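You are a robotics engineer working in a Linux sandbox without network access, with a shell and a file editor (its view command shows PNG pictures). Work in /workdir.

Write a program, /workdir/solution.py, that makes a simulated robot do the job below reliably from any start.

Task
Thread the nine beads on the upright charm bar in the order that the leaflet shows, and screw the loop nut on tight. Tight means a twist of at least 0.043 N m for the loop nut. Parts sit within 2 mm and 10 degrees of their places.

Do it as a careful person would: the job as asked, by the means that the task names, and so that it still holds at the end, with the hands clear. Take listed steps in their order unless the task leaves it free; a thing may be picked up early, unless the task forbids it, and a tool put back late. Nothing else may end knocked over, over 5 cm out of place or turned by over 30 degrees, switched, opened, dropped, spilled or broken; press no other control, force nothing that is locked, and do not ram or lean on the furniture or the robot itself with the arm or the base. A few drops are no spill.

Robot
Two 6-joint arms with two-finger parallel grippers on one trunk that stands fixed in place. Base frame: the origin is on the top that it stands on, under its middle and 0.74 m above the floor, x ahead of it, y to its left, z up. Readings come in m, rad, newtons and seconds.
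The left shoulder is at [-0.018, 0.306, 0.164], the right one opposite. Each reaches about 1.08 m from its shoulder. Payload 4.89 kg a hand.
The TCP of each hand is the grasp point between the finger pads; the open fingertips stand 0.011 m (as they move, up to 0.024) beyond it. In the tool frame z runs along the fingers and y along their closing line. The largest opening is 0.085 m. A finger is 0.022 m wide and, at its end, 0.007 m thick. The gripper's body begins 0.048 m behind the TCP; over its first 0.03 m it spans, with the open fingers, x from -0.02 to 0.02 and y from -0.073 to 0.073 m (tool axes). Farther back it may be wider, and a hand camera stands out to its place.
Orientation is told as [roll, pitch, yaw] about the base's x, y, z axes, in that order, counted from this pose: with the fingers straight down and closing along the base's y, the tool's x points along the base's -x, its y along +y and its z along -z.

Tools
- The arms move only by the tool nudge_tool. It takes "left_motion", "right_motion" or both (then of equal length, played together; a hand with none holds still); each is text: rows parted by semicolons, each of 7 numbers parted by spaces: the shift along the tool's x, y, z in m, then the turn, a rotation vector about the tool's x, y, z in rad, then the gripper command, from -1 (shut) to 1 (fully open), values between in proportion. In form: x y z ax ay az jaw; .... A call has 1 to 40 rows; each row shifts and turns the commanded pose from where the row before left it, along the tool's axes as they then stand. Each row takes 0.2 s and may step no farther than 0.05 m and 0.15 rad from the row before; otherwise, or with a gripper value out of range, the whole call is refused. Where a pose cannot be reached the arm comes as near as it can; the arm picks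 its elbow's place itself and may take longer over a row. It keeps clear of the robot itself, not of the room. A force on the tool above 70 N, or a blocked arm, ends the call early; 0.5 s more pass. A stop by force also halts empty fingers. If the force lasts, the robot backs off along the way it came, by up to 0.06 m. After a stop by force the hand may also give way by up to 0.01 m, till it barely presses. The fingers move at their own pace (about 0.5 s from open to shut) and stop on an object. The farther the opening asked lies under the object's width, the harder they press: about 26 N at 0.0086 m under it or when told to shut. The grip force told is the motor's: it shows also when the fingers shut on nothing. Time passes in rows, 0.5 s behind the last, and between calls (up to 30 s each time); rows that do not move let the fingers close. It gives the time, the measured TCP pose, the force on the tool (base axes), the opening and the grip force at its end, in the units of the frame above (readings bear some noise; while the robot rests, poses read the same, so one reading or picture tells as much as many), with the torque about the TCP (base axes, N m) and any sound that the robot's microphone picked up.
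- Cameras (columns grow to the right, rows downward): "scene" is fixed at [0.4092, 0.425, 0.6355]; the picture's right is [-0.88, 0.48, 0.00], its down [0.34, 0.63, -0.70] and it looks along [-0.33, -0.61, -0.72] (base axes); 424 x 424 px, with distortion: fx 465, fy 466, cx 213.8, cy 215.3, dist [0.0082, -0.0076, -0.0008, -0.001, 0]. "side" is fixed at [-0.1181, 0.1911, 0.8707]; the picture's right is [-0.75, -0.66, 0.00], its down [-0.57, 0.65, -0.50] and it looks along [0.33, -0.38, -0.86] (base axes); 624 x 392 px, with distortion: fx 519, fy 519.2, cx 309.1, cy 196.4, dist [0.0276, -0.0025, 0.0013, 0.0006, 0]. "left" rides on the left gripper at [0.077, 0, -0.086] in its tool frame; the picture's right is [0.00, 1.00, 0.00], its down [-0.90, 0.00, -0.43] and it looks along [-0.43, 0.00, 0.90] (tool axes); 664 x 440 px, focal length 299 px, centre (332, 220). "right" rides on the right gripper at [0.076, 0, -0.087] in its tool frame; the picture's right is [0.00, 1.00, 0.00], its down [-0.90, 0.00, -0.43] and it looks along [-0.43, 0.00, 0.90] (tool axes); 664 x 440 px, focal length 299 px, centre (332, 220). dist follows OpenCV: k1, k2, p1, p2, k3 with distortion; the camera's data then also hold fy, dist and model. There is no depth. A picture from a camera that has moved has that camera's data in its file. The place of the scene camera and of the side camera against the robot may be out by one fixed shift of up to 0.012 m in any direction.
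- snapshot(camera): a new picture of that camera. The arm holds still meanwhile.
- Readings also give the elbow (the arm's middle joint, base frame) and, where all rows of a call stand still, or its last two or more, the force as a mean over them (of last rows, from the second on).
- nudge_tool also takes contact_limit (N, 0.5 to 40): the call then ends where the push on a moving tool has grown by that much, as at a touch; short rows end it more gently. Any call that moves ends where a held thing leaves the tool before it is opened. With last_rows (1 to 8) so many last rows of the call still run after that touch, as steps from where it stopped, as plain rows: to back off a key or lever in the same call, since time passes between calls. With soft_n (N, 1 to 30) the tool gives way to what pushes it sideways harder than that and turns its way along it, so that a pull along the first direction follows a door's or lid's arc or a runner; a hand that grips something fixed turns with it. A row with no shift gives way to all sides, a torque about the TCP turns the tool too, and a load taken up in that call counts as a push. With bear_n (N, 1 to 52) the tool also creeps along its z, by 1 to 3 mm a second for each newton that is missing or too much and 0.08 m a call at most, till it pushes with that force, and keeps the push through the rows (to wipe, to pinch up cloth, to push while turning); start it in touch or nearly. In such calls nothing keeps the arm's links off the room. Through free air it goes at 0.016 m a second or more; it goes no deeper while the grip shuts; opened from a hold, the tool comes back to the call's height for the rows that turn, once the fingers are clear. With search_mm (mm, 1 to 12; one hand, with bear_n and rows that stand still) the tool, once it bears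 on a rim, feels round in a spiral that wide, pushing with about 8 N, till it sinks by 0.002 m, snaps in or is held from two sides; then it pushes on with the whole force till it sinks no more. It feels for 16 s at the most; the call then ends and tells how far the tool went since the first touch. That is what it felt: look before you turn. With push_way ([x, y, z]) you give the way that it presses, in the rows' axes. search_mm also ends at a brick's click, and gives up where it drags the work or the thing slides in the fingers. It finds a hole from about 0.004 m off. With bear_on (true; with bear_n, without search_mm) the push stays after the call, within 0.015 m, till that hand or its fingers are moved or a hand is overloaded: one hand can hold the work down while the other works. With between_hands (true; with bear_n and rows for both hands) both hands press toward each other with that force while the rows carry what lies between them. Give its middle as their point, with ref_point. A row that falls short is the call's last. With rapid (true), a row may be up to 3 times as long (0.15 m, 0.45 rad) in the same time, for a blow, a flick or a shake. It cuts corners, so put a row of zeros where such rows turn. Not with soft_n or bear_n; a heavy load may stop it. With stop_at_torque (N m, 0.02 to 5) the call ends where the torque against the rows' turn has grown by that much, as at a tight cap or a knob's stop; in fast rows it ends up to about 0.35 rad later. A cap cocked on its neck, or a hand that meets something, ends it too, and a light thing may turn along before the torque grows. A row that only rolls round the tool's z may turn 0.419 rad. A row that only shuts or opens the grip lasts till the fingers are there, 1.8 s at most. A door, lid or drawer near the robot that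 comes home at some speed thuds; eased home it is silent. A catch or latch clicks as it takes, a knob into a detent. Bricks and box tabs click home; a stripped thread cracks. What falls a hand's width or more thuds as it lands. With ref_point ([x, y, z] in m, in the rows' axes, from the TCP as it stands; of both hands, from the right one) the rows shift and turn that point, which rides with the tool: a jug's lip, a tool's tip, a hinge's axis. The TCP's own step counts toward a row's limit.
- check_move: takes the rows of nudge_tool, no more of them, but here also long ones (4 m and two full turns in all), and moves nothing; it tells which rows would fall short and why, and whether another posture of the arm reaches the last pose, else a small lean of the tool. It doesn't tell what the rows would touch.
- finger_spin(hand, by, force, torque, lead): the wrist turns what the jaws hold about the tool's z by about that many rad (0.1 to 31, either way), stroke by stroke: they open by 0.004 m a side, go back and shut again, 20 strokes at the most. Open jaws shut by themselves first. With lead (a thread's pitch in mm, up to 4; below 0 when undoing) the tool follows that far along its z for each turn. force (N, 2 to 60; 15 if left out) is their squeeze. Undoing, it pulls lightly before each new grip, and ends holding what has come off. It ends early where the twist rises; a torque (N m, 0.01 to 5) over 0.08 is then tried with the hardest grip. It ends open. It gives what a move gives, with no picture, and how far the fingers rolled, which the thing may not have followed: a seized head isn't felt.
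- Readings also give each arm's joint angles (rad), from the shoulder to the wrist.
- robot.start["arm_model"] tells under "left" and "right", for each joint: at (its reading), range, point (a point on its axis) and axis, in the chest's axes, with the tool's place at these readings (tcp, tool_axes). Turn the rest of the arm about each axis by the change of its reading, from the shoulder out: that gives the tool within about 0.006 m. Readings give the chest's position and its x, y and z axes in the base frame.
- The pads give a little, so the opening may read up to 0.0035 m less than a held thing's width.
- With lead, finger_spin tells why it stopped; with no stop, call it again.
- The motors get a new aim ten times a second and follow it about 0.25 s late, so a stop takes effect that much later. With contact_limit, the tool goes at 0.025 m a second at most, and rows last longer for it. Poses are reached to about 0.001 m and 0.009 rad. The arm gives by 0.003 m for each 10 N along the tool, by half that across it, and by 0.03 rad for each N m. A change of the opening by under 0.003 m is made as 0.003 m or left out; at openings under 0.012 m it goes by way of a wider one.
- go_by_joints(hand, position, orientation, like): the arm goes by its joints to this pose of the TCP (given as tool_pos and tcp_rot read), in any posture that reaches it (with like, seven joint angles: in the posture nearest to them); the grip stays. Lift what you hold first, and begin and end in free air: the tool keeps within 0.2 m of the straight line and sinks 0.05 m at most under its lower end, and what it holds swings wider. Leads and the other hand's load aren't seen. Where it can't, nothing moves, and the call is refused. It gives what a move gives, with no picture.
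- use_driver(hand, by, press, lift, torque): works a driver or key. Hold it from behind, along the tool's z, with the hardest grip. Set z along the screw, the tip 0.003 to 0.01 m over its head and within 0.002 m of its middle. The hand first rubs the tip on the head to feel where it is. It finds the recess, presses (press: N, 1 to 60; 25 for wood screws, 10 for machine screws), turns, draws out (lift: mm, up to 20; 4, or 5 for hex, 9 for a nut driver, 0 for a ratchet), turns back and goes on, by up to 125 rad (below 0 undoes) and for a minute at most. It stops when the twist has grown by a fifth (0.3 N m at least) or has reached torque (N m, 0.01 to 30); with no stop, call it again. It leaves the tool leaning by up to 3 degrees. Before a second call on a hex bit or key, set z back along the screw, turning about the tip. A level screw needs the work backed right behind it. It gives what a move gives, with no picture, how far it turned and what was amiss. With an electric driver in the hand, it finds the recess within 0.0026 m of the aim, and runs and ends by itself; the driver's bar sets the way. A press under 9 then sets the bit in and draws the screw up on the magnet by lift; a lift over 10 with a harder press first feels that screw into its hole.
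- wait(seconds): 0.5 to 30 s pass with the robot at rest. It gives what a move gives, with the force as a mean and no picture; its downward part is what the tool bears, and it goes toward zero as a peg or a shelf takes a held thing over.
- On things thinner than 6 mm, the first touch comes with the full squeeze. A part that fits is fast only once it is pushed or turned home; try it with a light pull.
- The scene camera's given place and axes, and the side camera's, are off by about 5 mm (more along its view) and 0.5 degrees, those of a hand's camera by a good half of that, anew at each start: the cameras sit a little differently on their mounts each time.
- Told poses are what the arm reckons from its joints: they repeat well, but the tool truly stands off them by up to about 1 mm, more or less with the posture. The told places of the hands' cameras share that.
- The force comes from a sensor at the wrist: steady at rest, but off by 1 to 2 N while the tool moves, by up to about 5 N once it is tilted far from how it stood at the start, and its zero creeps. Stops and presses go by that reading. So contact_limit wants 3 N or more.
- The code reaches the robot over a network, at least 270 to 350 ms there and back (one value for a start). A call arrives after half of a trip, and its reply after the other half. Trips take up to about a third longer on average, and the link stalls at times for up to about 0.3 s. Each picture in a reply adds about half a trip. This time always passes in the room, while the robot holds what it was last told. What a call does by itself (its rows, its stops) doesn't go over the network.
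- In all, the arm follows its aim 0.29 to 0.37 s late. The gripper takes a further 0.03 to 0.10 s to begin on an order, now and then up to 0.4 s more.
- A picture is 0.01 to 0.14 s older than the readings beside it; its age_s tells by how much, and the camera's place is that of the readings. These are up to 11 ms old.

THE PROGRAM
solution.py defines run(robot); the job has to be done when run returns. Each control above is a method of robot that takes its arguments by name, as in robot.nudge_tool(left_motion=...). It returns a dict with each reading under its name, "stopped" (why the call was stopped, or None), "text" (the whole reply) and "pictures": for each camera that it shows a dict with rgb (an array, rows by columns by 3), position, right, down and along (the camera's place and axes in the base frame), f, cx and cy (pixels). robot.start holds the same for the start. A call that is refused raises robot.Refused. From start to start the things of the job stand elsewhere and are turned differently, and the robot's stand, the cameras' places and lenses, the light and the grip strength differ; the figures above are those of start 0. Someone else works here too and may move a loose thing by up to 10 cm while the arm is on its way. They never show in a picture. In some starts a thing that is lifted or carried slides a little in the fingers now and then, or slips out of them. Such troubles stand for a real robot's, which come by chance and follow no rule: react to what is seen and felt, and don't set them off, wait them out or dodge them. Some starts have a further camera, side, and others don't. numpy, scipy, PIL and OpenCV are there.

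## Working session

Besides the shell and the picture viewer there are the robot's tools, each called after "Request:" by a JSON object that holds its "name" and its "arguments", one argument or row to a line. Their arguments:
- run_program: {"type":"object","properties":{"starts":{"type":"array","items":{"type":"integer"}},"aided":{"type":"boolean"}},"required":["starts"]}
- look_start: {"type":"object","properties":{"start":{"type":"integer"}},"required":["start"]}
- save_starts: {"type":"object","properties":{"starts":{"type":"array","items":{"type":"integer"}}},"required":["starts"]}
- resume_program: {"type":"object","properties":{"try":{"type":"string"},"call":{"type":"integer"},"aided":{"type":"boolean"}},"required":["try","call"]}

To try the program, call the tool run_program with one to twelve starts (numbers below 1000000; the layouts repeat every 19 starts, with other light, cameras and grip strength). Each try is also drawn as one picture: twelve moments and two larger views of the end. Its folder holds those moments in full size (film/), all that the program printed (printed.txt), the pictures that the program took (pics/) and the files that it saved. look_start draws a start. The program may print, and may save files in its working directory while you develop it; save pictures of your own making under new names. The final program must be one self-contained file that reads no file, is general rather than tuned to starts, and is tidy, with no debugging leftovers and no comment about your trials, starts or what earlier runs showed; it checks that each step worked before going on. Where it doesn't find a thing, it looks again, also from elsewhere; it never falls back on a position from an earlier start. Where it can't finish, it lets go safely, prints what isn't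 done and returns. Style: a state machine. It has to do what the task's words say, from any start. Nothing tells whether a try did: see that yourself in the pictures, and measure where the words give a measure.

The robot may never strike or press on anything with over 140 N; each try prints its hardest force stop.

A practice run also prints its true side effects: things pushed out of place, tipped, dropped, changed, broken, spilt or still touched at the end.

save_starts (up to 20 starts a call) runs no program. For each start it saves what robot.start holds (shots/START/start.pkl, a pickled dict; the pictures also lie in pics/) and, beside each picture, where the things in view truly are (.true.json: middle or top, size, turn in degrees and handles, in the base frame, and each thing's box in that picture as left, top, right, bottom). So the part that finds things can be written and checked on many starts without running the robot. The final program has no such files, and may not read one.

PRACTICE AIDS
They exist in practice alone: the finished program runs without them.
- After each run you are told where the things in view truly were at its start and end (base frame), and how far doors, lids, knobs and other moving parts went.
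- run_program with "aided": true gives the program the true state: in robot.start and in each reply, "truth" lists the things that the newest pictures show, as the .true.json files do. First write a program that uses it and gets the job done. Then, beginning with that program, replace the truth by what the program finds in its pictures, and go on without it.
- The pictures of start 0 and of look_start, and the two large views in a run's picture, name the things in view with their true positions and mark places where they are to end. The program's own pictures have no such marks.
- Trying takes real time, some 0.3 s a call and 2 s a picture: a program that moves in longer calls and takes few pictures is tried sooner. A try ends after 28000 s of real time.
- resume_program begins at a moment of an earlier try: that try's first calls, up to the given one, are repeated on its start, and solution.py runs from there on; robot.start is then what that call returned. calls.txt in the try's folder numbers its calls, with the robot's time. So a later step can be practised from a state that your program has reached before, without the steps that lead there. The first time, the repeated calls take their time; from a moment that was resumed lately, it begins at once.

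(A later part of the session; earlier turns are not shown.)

```bash
cd /workdir && ls && cat build.sh && wc -l src/* && cat src/a_head* src/e_hand*
```

```text
a1.py
a10.py
a2.py
a3.py
a4.pkl
a4.py
a5.py
a6.py
a7.py
a8.py
a9.py
build.sh
cal1.py
dev
fing.py
inhand.pkl
lg.py
mk_inhand.py
mk_surv.py
mont.py
ov.py
pics
rl.py
runs
shots
solution.py
src
start0
surv.pkl
t1.py
t10.py
t11.py
t2.py
t3.py
t4.py
t4b.py
t5.py
t6.py
t7.py
t7b.py
t8.py
t9.py
truecam.pkl
tv.py
view
#!/bin/bash
cd /workdir
python3 - "$1" <<'P'
import glob,sys
s='\n\n'.join(open(f).read().rstrip('\n')+'\n' for f in sorted(glob.glob('src/[a-y]*.py')))
if sys.argv[1]=='dev':
    s+="\n_SPY=%r\n"%open('dev/spy.txt').read().split()+open('dev/wrap.py').read()
open('solution.py','w').write(s); compile(s,'s','exec'); print(len(s.split('\n')),'lines')
P
  192 src/a_head.py
   68 src/b_leaflet.py
  185 src/c_parts.py
   61 src/d_bar.py
  127 src/e_hand.py
  422 src/f_job.py
 1055 total
"""Thread the beads on the charm bar in the leaflet's order and screw the loop nut on."""

from dataclasses import dataclass
from enum import Enum, auto
from functools import cached_property

import cv2
import numpy as np
from scipy import ndimage, optimize
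from scipy.spatial.transform import Rotation

UP = np.array([0.0, 0.0, 1.0])
FINGERS_DOWN = np.diag([-1.0, 1.0, -1.0])

# The gripper, in its tool frame (m).
FULL_OPENING = 0.085
PAD_HALF_WIDTH, PAD_THICKNESS, OPEN_PAD_END = 0.0097, 0.0083, 0.0102

# The kit (m): diameter and height of each kind of part.
SIZES = {
    "silver": (0.016, 0.008), "gold": (0.017, 0.008), "black": (0.015, 0.013),
    "ivory": (0.015, 0.013), "teal": (0.017, 0.012), "purple": (0.017, 0.012),
    "red": (0.022, 0.016), "nut": (0.014, 0.026),
}
TRAY_FLOOR = 0.004


def about_z(angle):
    return Rotation.from_euler("z", angle).as_matrix()


def fingertip_reach(opening):
    """How far the fingertips stand beyond the TCP."""
    return float(np.interp(opening, [0.0, 0.016, 0.036, 0.06, 0.085], [0.0243, 0.024, 0.0225, 0.0183, 0.011]))


def ring(radius, count=48):
    """A level circle about the origin."""
    angles = np.linspace(0, 2 * np.pi, count, endpoint=False)
    return radius * np.column_stack([np.cos(angles), np.sin(angles), np.zeros(count)])


def grid(reach, step):
    """A level square of points about the origin."""
    span = np.arange(-reach, reach + step / 2, step)
    return np.stack(np.meshgrid(span, span, [0.0]), -1).reshape(-1, 3)


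def sample(image, pixels):
    """The image's values at pixel positions (..., 2), interpolated."""
    flat = np.asarray(pixels, np.float32).reshape(-1, 2)
    rows = -(-len(flat) // 1024)
    padded = np.resize(flat, (rows, 1024, 2))
    values = cv2.remap(image, padded, None, cv2.INTER_LINEAR, borderMode=cv2.BORDER_REPLICATE)
    return values.reshape(-1, *image.shape[2:])[:len(flat)].reshape(np.shape(pixels)[:-1] + image.shape[2:])


def blur(image, sigma):
    return cv2.GaussianBlur(image, (0, 0), sigma)


# --------------------------------------------------------------------------- the hand's camera

@dataclass
class Frame:
    """A place and three axes (the matrix's columns)."""
    origin: np.ndarray
    axes: np.ndarray

    def __matmul__(self, inner):
        return Frame(self.origin + self.axes @ inner.origin, self.axes @ inner.axes)

    def inverse(self):
        return Frame(-self.axes.T @ self.origin, self.axes.T)

    def raised(self, lift):
        return Frame(self.origin + lift * UP, self.axes)

    def to_outer(self, points):
        return np.asarray(points) @ self.axes.T + self.origin

    def to_inner(self, points):
        return (np.asarray(points) - self.origin) @ self.axes


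def told_camera(picture):
    axes = np.column_stack([picture["right"], picture["down"], picture["along"]])
    return Frame(np.array(picture["position"], float), Rotation.from_matrix(axes).as_matrix())


def told_tool(readings, hand):
    axes = Rotation.from_euler("xyz", readings[hand + "_tcp_rot"]).as_matrix() @ FINGERS_DOWN
    return Frame(np.array(readings[hand + "_tool_pos"], float), axes)


class View:
    """A picture of the hand's camera, with the poses of the tool and of the camera."""

    def __init__(self, picture, tool, mount, opening):
        self.rgb = np.asarray(picture["rgb"], np.float32)
        self.grey = self.rgb.mean(axis=2)
        self.focal = float(picture["f"])
        self.centre = np.array([picture["cx"], picture["cy"]], float) - 0.5
        self.tool, self.camera, self.opening = tool, tool @ mount, opening

    def project(self, points, camera=None):
        local = (camera or self.camera).to_inner(points)
        return local[..., :2] / np.maximum(local[..., 2:], 1e-3) * self.focal + self.centre

    def ray(self, pixel):
        return self.camera.axes @ np.append((np.asarray(pixel) - self.centre) / self.focal, 1.0)

    def at_height(self, pixel, z):
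        ray = self.ray(pixel)
        return self.camera.origin + ray * (z - self.camera.origin[2]) / ray[2]

    @cached_property
    def smooth_log(self):
        return np.log(blur(self.rgb, 0.7) + 12)

    @cached_property
    def clear_mask(self):
        """Mask of the pixels that the gripper does not cover."""
        mask = np.ones(self.grey.shape, np.uint8)
        inner, end = self.opening / 2 - 0.0015, fingertip_reach(self.opening) + 0.002
        for side in (-1, 1):
            corners = [(x, side * y, z) for x in (-0.013, 0.013)
                       for y, z in ((inner, end), (inner + 0.013, end), (inner + 0.035, -0.03), (0.08, -0.05),
                                    (inner, -0.05))]
            outline = cv2.convexHull(self.project(self.tool.to_outer(corners)).round().astype(np.int32))
            cv2.fillConvexPoly(mask, outline, 0)
        mask[-35:] = mask[:2] = mask[:, :2] = mask[:, -2:] = 0
        return mask.astype(np.float32)


def pad_edges():
    """Points on the outline of the open finger pads, each with a step along its edge and a point inside."""
    half, end = PAD_HALF_WIDTH, OPEN_PAD_END
    points, steps, insides = [], [], []
    for side in (-1, 1):
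        inner, outer = side * FULL_OPENING / 2, side * (FULL_OPENING / 2 + PAD_THICKNESS)
        outline = np.array([(half, outer, end - 0.012), (half, outer, end), (half, inner, end),
                            (-half, inner, end), (-half, inner, end - 0.033)])
        for first, last in zip(outline, outline[1:]):
            for share in np.linspace(0.2, 0.8, 12):
                points.append(first + share * (last - first))
                steps.append(0.01 * (last - first))
                insides.append((0.0, inner + side * 0.002, end - 0.012))
    return np.array(points), np.array(steps), np.array(insides)


def calibrate_mount(views, mount):
    """The camera's true seat on the gripper, from where the open finger pads show. None if they don't."""
    project = views[0].project
    points, steps, insides = pad_edges()
    pixels = project(points, mount)
    normals = (project(points + steps, mount) - pixels)[:, ::-1] * [1, -1]
    normals *= np.sign(((pixels - project(insides, mount)) * normals).sum(1, keepdims=True))
    normals /= np.linalg.norm(normals, axis=1, keepdims=True)
    images = [blur((view.grey / 255) ** 2.2, 0.7) for view in views]

    def seat(change):
        return mount @ Frame(change[:3], Rotation.from_rotvec(change[3:]).as_matrix())

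    def contrast(image, places):
        outside, inside = sample(image, places + normals), sample(image, places - normals)
        return (outside - inside) / (image.mean() + outside)

    span = np.arange(-0.011, 0.0111, 0.0005)
    shifts = np.stack(np.meshgrid(span, span, span[::2]), -1).reshape(-1, 1, 3)
    places = project(points - shifts @ mount.axes.T, mount)
    scores = sum(np.clip(contrast(image, places), -0.1, 0.2).mean(1) for image in images)
    change = np.append(shifts[scores.argmax(), 0], np.zeros(3))

    for reach in (3.0, 1.5):
        offsets = np.linspace(-reach, reach, 31)
        start = project(points, seat(change))
        places = start + offsets[:, None, None] * normals
        rises = np.array([sample(i, places + 0.7 * normals) - sample(i, places - 0.7 * normals) for i in images])
        edges = offsets[rises.argmax(1)]
        usable = np.abs(edges) < reach

        def misfit(trial):
            return (((project(points, seat(trial)) - start) * normals).sum(1) - edges)[usable]

        def cost(trial):
            errors = misfit(trial)
            return np.append(0.5 * np.sign(errors) * np.sqrt(np.log1p((errors / 0.5) ** 2)), trial[3:] / 0.002)

        change = optimize.least_squares(cost, change, x_scale=0.001).x
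    agreeing = (np.abs(misfit(change)) < 0.7).sum() / usable.size
    return seat(change) if agreeing > 0.55 else None
# --------------------------------------------------------------------------- moving a hand

ROW_SHIFT, ROW_TURN, ROWS_PER_CALL = 0.04, 0.14, 40
LOWEST_YAW = -4.0
TRAVEL_HEIGHT = 0.225  # of the TCP: the fingertips and what they hold pass over the bar
GRIPPER_BOXES = np.array([  # opposite corners in the tool frame: pads, linkages, body, plug, camera, wrist
    [(-0.012, -0.032, -0.012), (0.012, 0.032, 0.024)],
    [(-0.02, -0.068, -0.08), (0.02, 0.068, -0.012)],
    [(-0.04, -0.04, -0.16), (0.04, 0.04, -0.048)],
    [(-0.062, -0.02, -0.16), (0.0, 0.02, -0.07)],
    [(0.0, -0.03, -0.13), (0.105, 0.03, -0.07)],
    [(-0.055, -0.055, -0.3), (0.055, 0.055, -0.16)],
])


class Interrupted(Exception):
    """A move through free air did not get there."""


def tool_pose(place, yaw=0.0, lean=0.0, roll=0.0):
    """The tool with its fingers down, leant about their closing line and then yawed."""
    return Frame(np.array(place, float), Rotation.from_euler("xyz", [roll, lean, yaw]).as_matrix() @ FINGERS_DOWN)


def angles_of(pose):
    """Yaw, lean and roll of a tool pose, with the yaw counted as the wrist turns."""
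    roll, lean, yaw = Rotation.from_matrix(pose.axes @ FINGERS_DOWN).as_euler("xyz")
    return np.array([(yaw - LOWEST_YAW) % (2 * np.pi) + LOWEST_YAW, lean, roll])


def overhead(pose):
    return pose.raised(max(TRAVEL_HEIGHT - pose.origin[2], 0.0))


def path(poses, step=ROW_SHIFT):
    """The poses along the way through the given ones, a row apart."""
    way = [poses[0]]
    for leg in zip(poses, poses[1:]):
        first, last = (np.append(pose.origin, angles_of(pose)) for pose in leg)
        shift, turn = np.linalg.norm((last - first).reshape(2, 3), axis=1)
        rows = int(max(shift / step, turn / ROW_TURN / max(step / ROW_SHIFT, 1))) + 1
        way += [tool_pose(values[:3], *values[3:]) for values in np.linspace(first, last, rows + 1)[1:]]
    return way


def clearance(poses, points):
    """The least distance between the gripper, at any of these poses, and the points."""
    local = np.array([pose.to_inner(points) for pose in poses])[:, :, None]
    outside = np.maximum(np.maximum(GRIPPER_BOXES[:, 0] - local, local - GRIPPER_BOXES[:, 1]), 0)
    return np.linalg.norm(outside, axis=-1).min()


class Hand:
    """One arm with its gripper and camera, moved by poses in the base frame."""

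    def __init__(self, robot, side):
        self.robot, self.side = robot, side
        self.readings = robot.start
        self.opening = FULL_OPENING
        self.mount = self.told_mount = self.tool.inverse() @ told_camera(robot.start["pictures"][side])

    @property
    def tool(self):
        return told_tool(self.readings, self.side)

    @property
    def width(self):
        return self.readings[self.side + "_width"]

    def holds(self, kind):
        return self.opening < SIZES[kind][0] and -0.004 < self.width - SIZES[kind][0] < 0.002

    def motions(self, poses, step=ROW_SHIFT):
        """The arguments of the calls that take the tool through these poses."""
        way = path([self.tool, *poses], step)
        jaw = 2 * self.opening / FULL_OPENING - 1
        rows = []
        for here, there in zip(way, way[1:]):
            change = here.inverse() @ there
            values = (*change.origin, *Rotation.from_matrix(change.axes).as_rotvec(), jaw)
            rows.append(" ".join(f"{value:.6f}" for value in values))
        return [{self.side + "_motion": "; ".join(rows[first:first + ROWS_PER_CALL])}
                for first in range(0, len(rows), ROWS_PER_CALL)]

    def move(self, *poses, step=ROW_SHIFT):
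        for motion in self.motions(poses, step):
            self.readings = self.robot.nudge_tool(**motion)
            if self.readings["stopped"]:
                raise Interrupted(self.readings["stopped"])
        if np.linalg.norm(self.tool.origin - poses[-1].origin) > 0.01:
            raise Interrupted("the arm fell short of its aim")

    def travel(self, pose):
        """Go there by way of the height at which nothing stands in the way."""
        self.move(overhead(self.tool), overhead(pose), pose)

    def settle(self, pose):
        """Go there, and take out the error that a long move leaves."""
        self.move(pose)
        if np.linalg.norm((self.tool.origin - pose.origin)[:2]) > 0.0008:
            self.move(pose)

    def feel(self, pose, force=3.0, step=0.002):
        """Go there gently. True if a touch ended the move."""
        for motion in self.motions([pose], step):
            self.readings = self.robot.nudge_tool(**motion, contact_limit=force)
            if self.readings["stopped"]:
                return True
        return False

    def can_reach(self, pose):
        motion = self.motions([overhead(self.tool), overhead(pose), pose], 2 * ROW_SHIFT)[0]
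        return "short" not in self.robot.check_move(**motion)["text"]

    def set_opening(self, opening):
        self.opening = opening
        self.move(self.tool)

    def spin(self, **how):
        """Turn what the fingers hold, stroke by stroke. Gives how far they rolled and why they stopped."""
        self.readings = self.robot.finger_spin(hand=self.side, **how)
        self.opening = self.width
        return abs(self.readings.get("fingers rolled", 0.0)), self.readings["stopped"] or ""

    def look(self):
        picture = self.robot.snapshot(camera=self.side)["pictures"][self.side]
        return View(picture, told_camera(picture) @ self.told_mount.inverse(), self.mount, self.width)
```

```bash
cd /workdir && cat src/f_job*
```

```text
# --------------------------------------------------------------------------- the job

BENCH = (0.04, -0.42), (0.48, 0.3)  # the part of the top that is searched
SURVEY_POSES = [tool_pose((0.31, y, 0.30), lean=0.3) for y in (-0.08, 0.03, -0.19)]
GRIPS = [(yaw, lean) for lean in (0.0, -0.15, 0.15, -0.3, 0.3) for yaw in np.arange(-12, 7) * np.pi / 12]
CLOSE_LOOK = 0.043  # how far the fingertips stay above the tray for a close look
FINGER_PLAY, SQUEEZE = 0.013, 0.01
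DEEPEST_ON_BAR = 0.065  # any deeper, and the bar's tip would meet the gripper's palm
AIM_OFFSETS = np.vstack([np.zeros((2, 3)), ring(0.002, 4), ring(0.0035, 8)])
THREAD_PITCH_MM, NUT_TORQUE, LEAST_NUT_TURN = 0.7, 0.06, 6 * np.pi
SETBACKS_PER_STEP = 20


class State(Enum):
    PARK = auto()
    CALIBRATE = auto()
    READ_LEAFLET = auto()
    FIND_BAR = auto()
    SURVEY = auto()
    APPROACH = auto()
    GRASP = auto()
    PUT_DOWN = auto()
    AIM = auto()
    THREAD_BEAD = auto()
    CHECK_BEAD = auto()
    START_NUT = auto()
    TIGHTEN = auto()
    WITHDRAW = auto()
    RECOVER = auto()
    GIVE_UP = auto()
    DONE = auto()


def box(reach_x, reach_y, top, step=0.012):
    """Points all through an upright box that stands on the origin."""
    spans = [np.linspace(low, high, int((high - low) / step) + 2)
             for low, high in ((-reach_x, reach_x), (-reach_y, reach_y), (0.0, top))]
    return np.stack(np.meshgrid(*spans), -1).reshape(-1, 3)


def near(place, other, distance):
    return np.linalg.norm(np.asarray(place)[:2] - np.asarray(other)[:2]) < distance


class Job:
    """The state machine. Each state is the method of its name, and returns the state to go to."""

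    def __init__(self, robot):
        self.robot = robot
        self.hand = Hand(robot, "left")
        self.setbacks = 0

        self.first_views = []
        self.leaflet = self.vice = self.tip = self.table = None
        self.bodies = []  # point clouds of the bar, the vice and the leaflet
        self.scenery = []  # patches that lay off the bead trays from the start
        self.seen_close = []  # place and kind of what has been looked at closely
        self.vacated = []  # places from which a part was taken with the fingers straight down

        self.to_do = ["the beads", "nut"]
        self.stack_top = COLLAR_TOP
        self.stack_view = None  # the bar as it looked before the present bead

        self.searches = self.misses = 0
        self.plan = self.place = self.grip = None
        self.grips_used = []
        self.held = None  # the part's pose in the tool frame
        self.taken_at = self.pattern = None

    def run(self):
        state = State.PARK
        while state is not State.DONE:
            try:
                state = getattr(self, state.name.lower())()
            except (Interrupted, self.robot.Refused) as trouble:
                if state in (State.GIVE_UP, State.WITHDRAW):
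                    break
                state = self.setback(str(trouble), State.RECOVER if self.stack_view else state)
        print("Not done: " + ", ".join(self.to_do) if self.to_do else "Done.")

    def setback(self, reason, then):
        print(f"Setback: {reason}.")
        self.setbacks += 1
        return then if self.setbacks <= SETBACKS_PER_STEP else State.GIVE_UP

    @property
    def wanted(self):
        return self.to_do[0]

    # ----------------------------------------------------------------------- getting to know the bench

    def park(self):
        """Swing the right arm round to the back, out of the left arm's way."""
        right = Hand(self.robot, "right")
        right.readings = self.hand.readings
        pivot = np.array(self.robot.start["arm_model"]["right"]["point"][0][:2])
        x, y = right.tool.origin[:2] - pivot
        arc = np.linspace((np.arctan2(y, x), np.hypot(x, y), angles_of(right.tool)[0]), (-2.3, 0.5, -1.0), 8)
        right.move(*[tool_pose((*(pivot + about_z(bearing)[:2, 0] * radius), 0.42), yaw)
                     for bearing, radius, yaw in arc])
        self.hand.readings = right.readings
        self.hand.move(*[tool_pose((*pose.origin[:2], 0.38)) for pose in (self.hand.tool, SURVEY_POSES[0])])
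        return State.CALIBRATE

    def calibrate(self):
        """Look the bench over, and learn from the open fingers in these pictures how the camera sits."""
        self.first_views = []
        for pose in SURVEY_POSES:
            self.hand.travel(pose.raised(0.005 * self.setbacks))
            self.first_views.append(self.hand.look())
        mount = calibrate_mount(self.first_views, self.hand.told_mount)
        if mount is None:
            return self.setback("the fingers don't show clearly", State.CALIBRATE)
        self.hand.mount = mount
        for view in self.first_views:
            view.camera = view.tool @ mount
        return State.READ_LEAFLET

    def read_leaflet(self):
        """Read the order of the beads until two pictures agree on it."""
        orders = []
        for aside, height in ((0.0, 0.34), (0.0, 0.32), (0.06, 0.35), (-0.06, 0.35), (0.0, 0.3)):
            if self.leaflet is None:
                self.hand.travel(tool_pose((0.32, 2 * aside - 0.13, height), lean=-0.7))
            else:
                x, y, yaw = self.leaflet
                self.hand.travel(tool_pose(about_z(yaw) @ (-0.085, aside, height) + (x, y, 0), yaw, lean=-0.77))
            view = self.hand.look()
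            pose = find_leaflet(view)
            if pose is not None:
                self.leaflet = pose
                order = read_order(view, pose)
                if order and order in orders:
                    print("The leaflet shows:", ", ".join(order))
                    self.to_do = order + ["nut"]
                    return State.FIND_BAR
                orders.append(order)
        self.leaflet = None
        return self.setback("the leaflet can't be read", State.READ_LEAFLET)

    def find_bar(self):
        plans = [Plan(view, *BENCH) for view in self.first_views]
        self.vice = next(filter(None, map(find_vice, plans)), None)
        if self.vice is None:
            return self.setback("no vice in view", State.CALIBRATE)
        self.tip = self.vice.origin
        for reach in (0.012, 0.004):
            view = self.look_at_bar()
            self.tip = find_tip(view, self.tip, reach)
            if self.tip is None:
                return self.setback("the bar's tip doesn't show", State.CALIBRATE)
        across, up = np.meshgrid(np.linspace(-1, 1, 30) * LEAFLET_HALF_WIDTH, np.linspace(-0.005, 0.3, 20))
        self.bodies = [box(0.011, 0.011, TIP_HEIGHT) + self.tip * [1, 1, 0],
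                       self.vice.to_outer(np.vstack([box(0.05, 0.038, 0.03), box(0.015, 0.032, 0.056)])),
                       on_leaflet(self.leaflet, across.ravel(), up.ravel())]
        self.table = plans[0].commonest
        self.scenery = [(colour, place) for plan in (Plan(view, *BENCH, self.bodies) for view in self.first_views)
                        for colour, place in plan.blobs if plan.ground_at(place) != "tray"]
        self.stack_view, self.setbacks = view, 0
        return State.SURVEY

    def look_at_bar(self):
        self.hand.travel(tool_pose((*self.tip[:2], TRAVEL_HEIGHT)))
        return self.hand.look()

    # ----------------------------------------------------------------------- fetching a part

    def doubt(self, place):
        """How much speaks against the patch at that place being the wanted part."""
        kinds = [kind for spot, kind in self.seen_close if near(spot, place, 0.01)]
        scenery = any(colour == colour_of(self.wanted) and near(spot, place, 0.012) for colour, spot in self.scenery)
        ground = {"tray": 0.0, "table": 0.25, "dark": np.inf}[self.plan.ground_at(place)]
        return sum(kind != self.wanted for kind in kinds) - 0.5 * (self.wanted in kinds) + scenery + ground

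    def survey(self):
        """Choose the likeliest patch. Each round of fruitless looks lets more doubtful ones in."""
        rounds, viewpoint = divmod(self.searches, len(SURVEY_POSES))
        self.held, self.hand.opening = None, FULL_OPENING
        self.hand.travel(SURVEY_POSES[viewpoint])
        self.plan = Plan(self.hand.look(), *BENCH, self.bodies)
        places = [place for colour, place in self.plan.blobs
                  if colour == colour_of(self.wanted) and self.doubt(place) < rounds + 1]
        if not places:
            self.searches += 1
            return self.setback(f"no {self.wanted} part in view", State.SURVEY)
        self.place, self.grip, self.grips_used = min(places, key=self.doubt), None, []
        return State.APPROACH

    def touching_down(self, grip):
        """The tool with its open fingers round the wanted part and their tips on the tray."""
        yaw, lean = grip
        middle = standing(self.wanted, self.place).origin
        reach = fingertip_reach(SIZES[self.wanted][0] + FINGER_PLAY)
        height = TRAY_FLOOR + reach * np.cos(lean) + PAD_HALF_WIDTH * abs(np.sin(lean))
        along = tool_pose(middle, yaw, lean).axes[:, 2]
        return tool_pose(middle + along * (height - middle[2]) / along[2], yaw, lean)

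    def choose_grip(self):
        """The yaw and lean that leave the fingers most room, among those that are clear and in reach."""
        def cost(grip):
            habit = -0.5 if grip == self.grip else 0.5 * self.grips_used.count(grip)
            crowding = self.plan.crowding(self.place, grip[0], SIZES[self.wanted][0] + FINGER_PLAY)
            return crowding + 0.2 * abs(grip[0]) + 6 * abs(grip[1]) + habit

        for grip in sorted(GRIPS, key=cost):
            pose = self.touching_down(grip)
            clear = clearance(path([overhead(pose), pose], 0.02), np.vstack(self.bodies)) > 0.006
            if clear and (grip == self.grip or self.hand.can_reach(pose)):
                return grip
        return None

    def approach(self):
        """Hover over the patch and make sure of what it is."""
        grip = self.choose_grip()
        if grip is None:
            self.seen_close.append((self.place, None))
            return self.setback(f"no way to get at the {self.wanted} part", State.SURVEY)
        self.grip = grip
        self.grips_used.append(grip)
        self.hand.opening = SIZES[self.wanted][0] + FINGER_PLAY
        pose = self.touching_down(grip).raised(CLOSE_LOOK)
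        if self.plan.ground_at(self.place) == "tray":
            self.hand.travel(pose)
        else:
            self.hand.travel(overhead(pose))
            if self.hand.feel(pose, force=6.0, step=0.005):
                self.seen_close.append((self.place, None))
                return self.setback("something tall stands there", State.SURVEY)

        view = self.hand.look()
        self.plan = Plan(view, self.place - 0.08, self.place + 0.08, self.bodies)
        patches = [(colour, place) for colour, place in self.plan.blobs if near(place, self.place, 0.012)]
        if not patches:
            self.seen_close.append((self.place, None))
            return self.setback(f"the {self.wanted} part isn't where it was seen", State.SURVEY)
        kind, pose = identify(view, *patches[0], self.table)
        self.seen_close.append((self.place, kind))
        if kind != self.wanted:
            return self.setback(f"that is {kind or 'nothing of the kit'}, not {self.wanted}", State.SURVEY)
        self.place = pose.origin[:2]
        if self.choose_grip() != grip:
            return self.setback("the fingers need more room", State.APPROACH)
        return State.GRASP

    def grasp(self):
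        """Feel for the floor beside the part, centre the fingers on it and shut them."""
        hand, kind = self.hand, self.wanted
        down = self.touching_down(self.grip)
        hand.settle(down.raised(0.03))
        hand.feel(down.raised(-0.008))
        floor = TRAY_FLOOR + hand.tool.origin[2] - down.origin[2]
        if floor > TRAY_FLOOR + 0.0025:
            self.grip = None
            return self.setback("the fingers came down on something", State.APPROACH)
        down = down.raised(floor - TRAY_FLOOR + (0.004 if kind == "nut" else 0.0018))
        hand.move(down)

        view = hand.look()
        fit = fit_part(view, kind, standing(kind, self.place, floor), grid(0.004, 0.0004))
        if fit.score < 1:
            return self.setback(f"the {kind} part isn't between the fingers", State.SURVEY)
        if not near(fit.pose.origin, self.place, 0.001):
            hand.move(Frame(down.origin + np.append(fit.pose.origin[:2] - self.place, 0.0), down.axes))
        hand.set_opening(SIZES[kind][0] - SQUEEZE)
        if not hand.holds(kind):
            hand.set_opening(SIZES[kind][0] + FINGER_PLAY)
            hand.move(overhead(hand.tool))
            return self.setback(f"the fingers didn't close on the {kind} part", State.SURVEY)

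        self.taken_at, self.pattern = hand.tool, bead_pattern(view, kind, fit.pose.origin[None])
        self.held = hand.tool.inverse() @ (fit.pose if kind == "nut" else Frame(fit.pose.origin, about_z(self.grip[0])))
        self.held.origin[1] = 0.0
        self.seen_close = [(spot, seen) for spot, seen in self.seen_close if not near(spot, self.place, 0.012)]
        if self.grip[1] == 0:
            self.vacated.insert(0, self.place)
        elif kind == "nut":
            return State.PUT_DOWN
        return State.AIM

    def carrying(self, place, bottom, yaw=0.0):
        """The tool pose that holds the part upright over that place, with its underside at that height."""
        middle = np.array([place[0], place[1], bottom + SIZES[self.wanted][1] / 2])
        return Frame(middle, about_z(yaw)) @ self.held.inverse()

    def set_down(self, pose):
        self.hand.travel(pose.raised(0.012))
        self.hand.feel(pose.raised(-0.008))
        self.hand.set_opening(SIZES[self.wanted][0] + FINGER_PLAY)
        self.held = None
        self.hand.move(overhead(self.hand.tool))

    def put_down(self):
        """Stand the part on a free spot of a tray, to take it afresh with the fingers straight down."""
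        self.hand.travel(SURVEY_POSES[0])
        plan = Plan(self.hand.look(), *BENCH, self.bodies)
        for place in self.vacated:
            pose = self.carrying(place, TRAY_FLOOR)
            free = plan.shows(place) and not any(near(place, other, 0.035) for _, other in plan.blobs)
            if free and clearance(path([overhead(pose), pose], 0.02), np.vstack(self.bodies)) > 0.006:
                if self.hand.can_reach(pose):
                    self.set_down(pose)
                    self.seen_close.append((place, self.wanted))
                    return State.SURVEY
        self.set_down(self.taken_at)
        return self.setback("no better place to stand it", State.SURVEY)

    # ----------------------------------------------------------------------- at the bar

    def aim(self):
        """From over the bar, see where its tip is and how the part sits in the fingers."""
        view = self.look_at_bar()
        if not self.hand.holds(self.wanted):
            return self.setback(f"the {self.wanted} part has slipped out", State.RECOVER)
        tip = find_tip(view, self.tip, 0.004)
        if tip is not None:
            self.tip = tip
        expected, closing = view.tool @ self.held, view.tool.axes[:, 1]
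        across = np.cross(expected.origin - view.camera.origin, closing)
        shifts = np.outer(np.arange(-0.008, 0.008, 0.0002), across / np.linalg.norm(across))
        if self.wanted == "nut":
            fit = fit_nut(view, expected, shifts)
        else:
            fit = fit_held_bead(view, self.wanted, expected, shifts, self.pattern)
        slide = np.linalg.norm(fit.pose.origin - expected.origin)
        if slide > 0.0025:
            return self.setback(f"the {self.wanted} part has slid in the fingers", State.PUT_DOWN)
        self.held = view.tool.inverse() @ Frame((fit.pose if slide > 0.001 else expected).origin, fit.pose.axes)
        return State.START_NUT if self.wanted == "nut" else State.THREAD_BEAD

    def over_tip(self, depth, yaw=0.0):
        """The tool pose that holds the part that far down the bar. Repeated misses move the aim round the tip."""
        return self.carrying(self.tip + AIM_OFFSETS[self.misses % len(AIM_OFFSETS)], TIP_HEIGHT - depth, yaw)

    def lower_onto_tip(self, yaw=0.0):
        """Bring the part down gently, and tell how far under the tip it got."""
        self.hand.settle(self.over_tip(-0.015, yaw))
        self.hand.feel(self.over_tip(0.011, yaw))
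        return self.over_tip(0.0, yaw).origin[2] - self.hand.tool.origin[2]

    def missed(self, reason):
        self.misses += 1
        return self.setback(reason, State.PUT_DOWN if self.hand.holds(self.wanted) else State.RECOVER)

    def thread_bead(self):
        hand, kind = self.hand, self.wanted
        if self.lower_onto_tip() < 0.009:
            return self.missed("the bead didn't go over the bar's tip")
        depth = min(DEEPEST_ON_BAR - 0.02 * abs(self.grip[1]), TIP_HEIGHT - self.stack_top + 0.003)
        hand.feel(self.over_tip(depth), force=4.0, step=0.005)
        hand.move(hand.tool.raised(0.0005))
        hand.set_opening(SIZES[kind][0] + 0.018)
        return State.CHECK_BEAD

    def check_bead(self):
        kind, self.held = self.wanted, None
        view = self.look_at_bar()
        top = self.stack_top + SIZES[kind][1]
        if stack_change(self.stack_view, view, kind, np.append(self.tip[:2], top)) < 0.27:
            return self.setback(f"the {kind} bead isn't on the bar", State.SURVEY)
        print(f"The {self.to_do.pop(0)} bead is on the bar.")
        self.stack_top, self.stack_view = top, view
        self.setbacks = self.searches = self.misses = 0
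        return State.SURVEY

    def loop_yaw(self):
        """The loop is to stand like the pendant in the vice. Of the two such yaws, the one that suits the wrist."""
        pendant = np.arctan2(self.vice.axes[1, 1], self.vice.axes[0, 1])
        return min((pendant, pendant - np.pi), key=lambda yaw: abs(angles_of(self.carrying(self.tip, 0, yaw))[0]))

    def start_nut(self):
        """Set the nut on the thread, and try with a light pull whether it has caught."""
        hand, yaw = self.hand, self.loop_yaw()
        depth = self.lower_onto_tip(yaw)
        if depth > 0.009:
            return self.missed("the nut met nothing")
        seated, before = hand.tool, hand.look()
        hand.move(seated.raised(0.005), step=0.002)
        if not stack_follows(before, hand.look(), self.tip):
            return self.missed("the nut hasn't caught the thread")
        hand.feel(seated.raised(-0.002))
        if abs(depth) > 0.002 or abs(self.held.origin[0]) > 0.0012:
            hand.set_opening(SIZES["nut"][0] + 0.008)
            hand.settle(tool_pose((*self.tip[:2], TIP_HEIGHT + 0.027), angles_of(hand.tool)[0]))
        return State.TIGHTEN

    def tighten(self):
        """Turn the nut until, some whole turns on, it resists with the torque."""
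        self.held, turned = None, 0.0
        for _ in range(8):
            rolled, stopped = self.hand.spin(by=31, force=20, torque=NUT_TORQUE, lead=THREAD_PITCH_MM)
            turned += rolled
            if self.hand.width < SIZES["nut"][0]:
                return self.setback("the nut has come off the bar", State.RECOVER)
            if "torque" in stopped and turned > LEAST_NUT_TURN:
                print("The nut is tight.")
                self.to_do.pop(0)
                break
        return State.WITHDRAW

    def withdraw(self):
        """Let go and rise clear of the work."""
        self.hand.set_opening(max(self.hand.width, SIZES["nut"][0] + 0.02))
        self.hand.move(overhead(self.hand.tool).raised(0.08))
        return State.DONE

    # ----------------------------------------------------------------------- when things go wrong

    def recover(self):
        """Rise clear, and go on from what the fingers still hold."""
        self.hand.move(overhead(self.hand.tool))
        if self.hand.holds(self.wanted) and self.held:
            return State.AIM
        return State.CHECK_BEAD if self.held and self.wanted != "nut" else State.SURVEY

    def give_up(self):
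        if self.held and self.hand.holds(self.wanted):
            self.set_down(self.taken_at)
        return State.WITHDRAW


def run(robot):
    Job(robot).run()
```

```bash
cd /workdir && cat src/b_leaflet* src/c_parts* src/d_bar*
```

```text
# --------------------------------------------------------------------------- the leaflet

LEAFLET_SLOPE = np.radians(60)
LEAFLET_HALF_WIDTH = 0.21
COLUMN_LINES = -0.2005 + 0.0802 * np.arange(6)
ROW_LINES = 0.0135 + 0.0873 * np.arange(4)
HUES = {"red": 357, "gold": 42, "green": 115, "teal": 180, "purple": 265}


def on_leaflet(poses, across, up):
    """Points of the sheet in the base frame. A pose is x, y and yaw of the middle of its lower edge."""
    x, y, yaw = np.moveaxis(np.asarray(poses)[..., None], -2, 0)
    ahead = np.asarray(up) * np.cos(LEAFLET_SLOPE)
    return np.stack(np.broadcast_arrays(x + ahead * np.cos(yaw) + across * np.sin(yaw),
                                        y + ahead * np.sin(yaw) - across * np.cos(yaw),
                                        np.asarray(up) * np.sin(LEAFLET_SLOPE)), -1)


def find_leaflet(view):
    """The pose at which the ruled grid of the leaflet matches the picture's thin dark lines, or None."""
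    shade = np.log(view.grey + 12)
    lines = []
    for axis, (across, up) in enumerate((np.meshgrid(np.linspace(-0.19, 0.19, 12), ROW_LINES),
                                         np.meshgrid(COLUMN_LINES, np.linspace(0.11, 0.24, 7)))):
        smooth = ndimage.gaussian_filter(shade, np.roll([0.8, 2.5], axis))
        ridge = np.minimum(np.roll(smooth, 3, axis), np.roll(smooth, -3, axis)) - smooth
        lines.append((np.clip(ridge / 0.05, 0, 1) * view.clear_mask, across.ravel(), up.ravel()))

    def match(poses, slack):
        return sum(sample(cv2.dilate(ridge, np.ones((slack, slack), np.uint8)),
                          view.project(on_leaflet(poses, across, up))).mean(-1) for ridge, across, up in lines) / 2

    def lattice(*spans):
        return np.stack(np.meshgrid(*spans), -1).reshape(-1, 3)

    spots = lattice(np.arange(0.32, 0.6, 0.006), np.arange(-0.42, 0.2, 0.006), [0.0])
    yaws = np.arange(-0.42, 0.43, 0.03)
    poses = np.concatenate([spots + [0, 0, yaw] for yaw in yaws])
    scores = np.concatenate([match(spots + [0, 0, yaw], 7) for yaw in yaws])
    nearby = lattice(*[np.linspace(-1, 1, 7)] * 3) * [0.006, 0.006, 0.024]
    poses = np.concatenate([pose + nearby for pose in poses[np.argsort(-scores)[:20]]])
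    poses = poses[match(poses, 3).argmax()] + nearby / 2
    pose = poses[match(poses, 1).argmax()]
    return pose if match(pose, 3) > 0.6 else None


def colour_name(colour):
    """The name of a colour that is given against a neutral ground of brightness one."""
    hue, saturation, value = cv2.cvtColor(np.float32([[colour]]), cv2.COLOR_RGB2HSV)[0, 0]
    if saturation > 0.36:
        return min(HUES, key=lambda name: abs((hue - HUES[name] + 180) % 360 - 180))
    return "black" if value < 0.5 else "pale"


def read_order(view, pose):
    """The beads of steps 2 to 10, from the picture of the part in each step's corner. None if one is hidden."""
    order = []
    across, up = (span.ravel() for span in np.meshgrid(np.linspace(-0.004, 0.004, 7), np.linspace(-0.003, 0.001, 5)))
    for cell in range(1, 10):
        right, top = COLUMN_LINES[cell % 5 + 1], ROW_LINES[3 - cell // 5]
        icon = view.project(on_leaflet(pose, right - 0.011 + across, top - 0.009 + up))
        paper = view.project(on_leaflet(pose, right - 0.012 + across, top - 0.035 + up))
        if sample(view.clear_mask, icon).mean() < 0.9:
            return None
        colour = np.median(sample(view.rgb, icon), 0) / np.median(sample(view.rgb, paper), 0)
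        name = colour_name(colour)
        order.append(name if name != "pale" else "silver" if colour[2] > 0.96 * colour[0] else "ivory")
    return order
# --------------------------------------------------------------------------- the parts

LOOP_RADIUS, LOOP_HEIGHT, LOOP_WIRE = 0.0054, 0.006, 0.0018
RIBS = 16


def colour_of(kind):
    return "pale" if kind in ("silver", "ivory", "nut") else kind


def outline_of(view, points, count=48):
    """Pixels round the silhouette of a convex body, and their outward normals."""
    pixels = view.project(points)
    normals = ring(1.0, count)[:, :2]
    return pixels[(pixels @ normals.T).argmax(0)], normals


@dataclass
class Fit:
    """Where a part's model sits best in a picture. A score under one means that it isn't there."""
    pose: Frame
    score: float
    hollow: float = 0.0


def bead_cues(view, kind, pose, shifts):
    """For each shift of a bead's model: how strong its outline is in the picture, and how dark its bore."""
    diameter, height = SIZES[kind]
    face = ring(diameter / 2 - 0.0007) + UP * height / 2
    waist = ring(diameter / 2) + UP * height / 4
    body = face if kind == "silver" else np.vstack([face, waist, -waist, -face])
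    places, normals = outline_of(view, pose.to_outer(body))
    bore, land = (view.project(pose.to_outer(ring(radius, 12) + UP * height / 2)) for radius in (0.0016, 0.0042))
    moves = (view.project(pose.origin + shifts) - view.project(pose.origin))[:, None]
    image = view.smooth_log
    clear = sample(view.clear_mask, places + moves) > 0.99
    steps = sample(image, places + moves + normals) - sample(image, places + moves - normals)
    edges = (np.sqrt(np.linalg.norm(steps, axis=-1) + 0.02) * clear).sum(1) / np.maximum(clear.sum(1), 12)
    hollow = sample(image, land + moves).mean((1, 2)) - sample(image, bore + moves).mean((1, 2))
    return edges, hollow


def fit_bead(view, kind, pose, shifts):
    edges, hollow = bead_cues(view, kind, pose, shifts)
    best = (edges + 0.3 * hollow).argmax()
    return Fit(Frame(pose.origin + shifts[best], pose.axes), edges[best] / 0.42, hollow[best])


def bead_pattern(view, kind, middles):
    """The normalised shading of a bead's middle strip, for each place where its middle may be."""
    diameter, height = SIZES[kind]
    across = np.cross(middles[0] - view.camera.origin, view.tool.axes[:, 1])
    axes = [across / np.linalg.norm(across) * (0.34 * diameter + 0.25 * height), view.tool.axes[:, 1] * diameter / 2]
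    strip = np.array([(u, v) for u in np.linspace(-1, 1, 41) for v in np.linspace(-0.6, 0.6, 15) if u * u + v * v < 1])
    shade = sample(view.smooth_log, view.project(middles[:, None] + strip @ axes)).mean(-1)
    return (shade - shade.mean(1, keepdims=True)) / (shade.std(1, keepdims=True) + 1e-6)


def fit_held_bead(view, kind, pose, shifts, pattern):
    """Like fit_bead, but going by how the bead looked when it was taken: in the fingers its outline is faint."""
    edges, _ = bead_cues(view, kind, pose, shifts)
    best = (edges + 0.5 * (bead_pattern(view, kind, pose.origin + shifts) * pattern).mean(1)).argmax()
    return Fit(Frame(pose.origin + shifts[best], pose.axes), edges[best] / 0.42)


def fit_nut(view, pose, shifts):
    """Slide and turn the nut's loop over the picture: its wire shows as streaks that run along it."""
    shade = np.log(view.grey + 12)
    slope = np.dstack([ndimage.gaussian_filter(shade, 0.7, order) for order in ((0, 1), (1, 0))])
    moves = (view.project(pose.origin + shifts) - view.project(pose.origin))[:, None, None]
    scale = view.focal / np.linalg.norm(pose.origin - view.camera.origin)
    fits = []
    for turn in np.radians(np.arange(0, 180, 3)):
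        turned = Frame(pose.origin, pose.axes @ about_z(turn))
        wire = view.project(turned.to_outer(ring(LOOP_RADIUS, 32)[:, [0, 2, 1]] + UP * LOOP_HEIGHT))
        along = np.roll(wire, -1, 0) - np.roll(wire, 1, 0)
        lengths = np.linalg.norm(along, axis=1) + 1e-9
        along /= lengths[:, None]
        across = along[:, ::-1] * [1, -1]
        slopes = sample(slope, wire + across * (np.linspace(-1, 1, 5) * LOOP_WIRE * scale)[:, None, None] + moves)
        streaks = np.sqrt(abs((slopes * across).sum(-1)) + 0.005) - np.sqrt(abs((slopes * along).sum(-1)) + 0.005)
        scores = streaks.mean(1) @ lengths / (4 * np.pi * LOOP_RADIUS * scale)
        fits.append(Fit(Frame(pose.origin + shifts[scores.argmax()], turned.axes), scores.max() / 0.05))
    return max(fits, key=lambda fit: fit.score)


def fit_part(view, kind, pose, shifts):
    return fit_nut(view, pose, shifts) if kind == "nut" else fit_bead(view, kind, pose, shifts)


def face_colour(view, kind, pose):
    face = np.vstack([ring(0.0045), ring(0.0055)]) + UP * SIZES[kind][1] / 2
    return np.median(sample(view.rgb, view.project(pose.to_outer(face))), 0)


def standing(kind, place, floor=TRAY_FLOOR):
    return Frame(np.array([place[0], place[1], floor + SIZES[kind][1] / 2]), np.eye(3))


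def identify(view, colour, place, table):
    """Which part stands upright near that place, and its pose. (None, None) for anything else."""
    kind = "silver" if colour == "pale" else colour
    if kind not in SIZES:
        return None, None
    fit = fit_bead(view, kind, standing(kind, place), grid(0.006, 0.0004))
    if kind == "silver" and fit.hollow > 0.4 and fit.score > 1.43:
        red, _, blue = face_colour(view, kind, fit.pose) / table
        rim = sample(view.smooth_log, view.project(fit.pose.to_outer(ring(0.0074, 128) + UP * 0.004))).mean(1)
        ribbing = abs(np.fft.rfft(rim)[RIBS]) / 64
        if np.log(blue / red) + min(ribbing, 0.06) < -0.035:
            kind, fit = "ivory", fit_bead(view, "ivory", standing("ivory", place), grid(0.006, 0.0004))
    elif kind == "silver":
        fit = fit_nut(view, standing("nut", place), grid(0.004, 0.0005))
        return ("nut", fit.pose) if fit.score > 1 else (None, None)
    return (kind, fit.pose) if fit.hollow > 0.4 and fit.score > 1 else (None, None)


class Plan:
    """A view redrawn from straight above, at the height of a part's middle."""
    HEIGHT = 0.012

    def __init__(self, view, low, high, blockers=()):
        self.step = (view.camera.origin[2] - self.HEIGHT) / view.focal
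        self.low = np.array(low, float)
        x, y = np.meshgrid(np.arange(low[0], high[0], self.step), np.arange(low[1], high[1], self.step))
        self.places = np.stack([x, y], -1)
        pixels = view.project(np.stack([x, y, np.full_like(x, self.HEIGHT)], -1))
        clear = view.clear_mask.copy()
        for corners in blockers:
            cv2.fillConvexPoly(clear, cv2.convexHull(view.project(corners).round().astype(np.int32)), 0.0)
        self.seen = sample(clear, pixels) > 0.99
        self.rgb = sample(blur(view.rgb, 0.6), pixels)
        self.commonest = np.median(self.rgb[self.seen] if self.seen.any() else self.rgb[0], 0)
        filled = np.where(self.seen[..., None], self.rgb, self.commonest).astype(np.uint8)
        self.ground = blur(cv2.medianBlur(filled, int(0.024 / self.step) * 2 + 1).astype(np.float32), 2)
        self.relative = np.where(self.seen[..., None], (self.rgb + 6) / (self.ground + 6), 1).astype(np.float32)
        fine, coarse = (blur(np.log(self.rgb + 6), width / self.step) for width in (0.0008, 0.002))
        self.edges = np.linalg.norm(fine - coarse, axis=-1) * self.seen

    def at(self, image, places):
        return sample(image, (np.asarray(places)[..., :2] - self.low) / self.step)

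    def shows(self, place):
        """Whether a part at that place would be in full view."""
        around = np.asarray(place)[:2] + ring(0.012, 8)[:, :2]
        inside = ((around > self.low) & (around < self.places[-1, -1])).all()
        return inside and self.at(self.seen.astype(np.float32), around).min() > 0.99

    @cached_property
    def blobs(self):
        """Round patches about as wide as a bead: the colour's name and the place of each, the clearest first."""
        hue, saturation, value = cv2.split(cv2.cvtColor(self.relative, cv2.COLOR_RGB2HSV))
        coloured = np.clip((saturation - 0.22) / 0.15, 0, 1) * np.clip((value - 0.35) / 0.15, 0, 1)
        evidence = {name: coloured * (abs((hue - angle + 180) % 360 - 180) < 24) for name, angle in HUES.items()}
        evidence["black"] = np.clip((0.8 - value) / 0.25, 0, 1) * (1 - coloured)
        evidence["pale"] = np.clip((value - 1.05) / 0.3, 0, 1) * (1 - coloured)
        found = []
        for name, patch in evidence.items():
            sigma = (0.007 if name == "red" else 0.005) / self.step
            if name in HUES:
                patch = ndimage.grey_closing(patch, int(0.005 / self.step) * 2 + 1)
            xx, xy, yy = (ndimage.gaussian_filter(patch, sigma, order) for order in ((0, 2), (1, 1), (2, 0)))
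            roundness = -((xx + yy) / 2 + np.hypot((xx - yy) / 2, xy)) * sigma ** 2
            peaks = (roundness == ndimage.maximum_filter(roundness, int(3 * sigma))) & (roundness > 0.1) & self.seen
            found += [(name, place, strength) for place, strength in zip(self.places[peaks], roundness[peaks])]
        kept = []
        for name, place, _ in sorted(found, key=lambda blob: (blob[0] not in HUES, -blob[2])):
            if all(np.linalg.norm(place - other) > 0.0135 for _, other in kept):
                kept.append((name, place))
        return kept

    def ground_at(self, place):
        """What a thing at that place stands on: the bluish "tray", the "table" or its like, or something "dark"."""
        _, green, blue = self.at(self.ground, place) / self.commonest
        return "dark" if green < 0.65 else "tray" if blue > 1.015 * green else "table"

    def crowding(self, place, yaw, opening):
        """How much is in the way of fingers that come down round that place: other parts, or a tray's rim."""
        turn = about_z(yaw)[:2, :2]
        others = [(other - place) @ turn for _, other in self.blobs if np.linalg.norm(other - place) > 0.012]
        gaps = [np.linalg.norm(np.maximum(abs(other) - (0.011, opening / 2 + 0.012), 0)) - 0.009 for other in others]
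        pads = [(x, side * (opening / 2 + y)) for side in (-1, 1)
                for x in np.linspace(-0.012, 0.012, 9) for y in np.linspace(-0.001, 0.011, 6)]
        clutter = np.clip((self.at(self.edges, place + pads @ turn.T) - 0.03) / 0.03, 0, 1).mean()
        return 2 * (1 - min(gaps + [0.008]) / 0.008) + 3 * clutter
# --------------------------------------------------------------------------- the bar

COLLAR_TOP, TIP_HEIGHT = 0.071, 0.175
GLINT_HEIGHT = 0.1693  # where the line of sight to the glint on the thread crosses the bar's axis


def occupied_bands(points, step):
    """How widely points spread over bands along the two axes: least where their edges are square to them."""
    return sum(np.sqrt(np.bincount(((row - row.min()) / (2 * step)).astype(int))).sum() for row in points.T)


def find_vice(plan):
    """The frame of the green vice, with x across its jaws, or None."""
    hue, saturation, _ = cv2.split(cv2.cvtColor((plan.rgb / plan.commonest).astype(np.float32), cv2.COLOR_RGB2HSV))
    green = (abs(hue - 128) < 30) & (saturation > 0.11) & plan.seen
    green = ndimage.binary_closing(ndimage.binary_opening(green), iterations=3)
    labels, count = ndimage.label(green)
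    for label in np.argsort(-np.bincount(labels.ravel(), minlength=count + 1)[1:]) + 1:
        points = plan.places[labels == label]
        if len(points) * plan.step ** 2 < 0.0015:
            break
        turn = min((about_z(yaw) for yaw in np.radians(np.arange(-45, 45))),
                   key=lambda axes: occupied_bands(points @ axes[:2, :2], plan.step))
        local = points @ turn[:2, :2]
        low, high = np.percentile(local, [1, 99], axis=0)
        if (high - low).max() < 0.13 and (high - low).min() > 0.045:
            return Frame(np.append(turn[:2, :2] @ (low + high) / 2, 0.0), turn)
    return None


def find_tip(view, guess, reach):
    """The bar's tip within reach of a guess, from the bright streak on its thread, or None."""
    glint = np.append(guess[:2], GLINT_HEIGHT)
    centre = view.project(glint)
    radius = reach * view.focal / np.linalg.norm(glint - view.camera.origin)
    light = (view.grey / 255) ** 2.2
    response = ndimage.gaussian_filter(light, (2.0, 1.1)) - ndimage.gaussian_filter(light, (3.5, 3.0))
    pixels = centre + grid(radius + 4, 0.2)[:, :2]
    values = sample(response, pixels)
    peak = np.where(np.linalg.norm(pixels - centre, axis=1) <= radius, values, -1).argmax()
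    weights = np.maximum(values - 0.5 * values[peak], 0) * (np.linalg.norm(pixels - pixels[peak], axis=1) < 4)
    if values[peak] < 0.35 * np.median(light):
        return None
    return np.append(view.at_height(weights @ pixels / weights.sum(), GLINT_HEIGHT)[:2], TIP_HEIGHT)


def stack_change(before, after, kind, top):
    """How much the picture has changed where a bead's upper face should be, with its middle at top."""
    face = top + np.vstack([ring(share * SIZES[kind][0]) for share in (0.3, 0.37, 0.44)])
    old, new = (sample(view.smooth_log, view.project(face)) for view in (before, after))
    return np.percentile(np.linalg.norm(new - old, axis=1), 80)


def stack_follows(before, after, tip):
    """Whether the top beads have gone along with the hand from one picture to the next, rather than stayed."""
    toward = (before.camera.origin - tip) * [1, 1, 0]
    flank = 0.008 * toward / np.linalg.norm(toward) @ np.array([about_z(turn) for turn in (-0.5, 0.0, 0.5)])
    points = (tip + flank[:, None] - np.linspace(0.012, 0.05, 40)[:, None] * UP).reshape(-1, 3)
    old = sample(before.smooth_log, before.project(points))
    along, stayed = (abs(sample(after.smooth_log, view.project(points)) - old).mean() for view in (before, after))
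    return along < stayed
```

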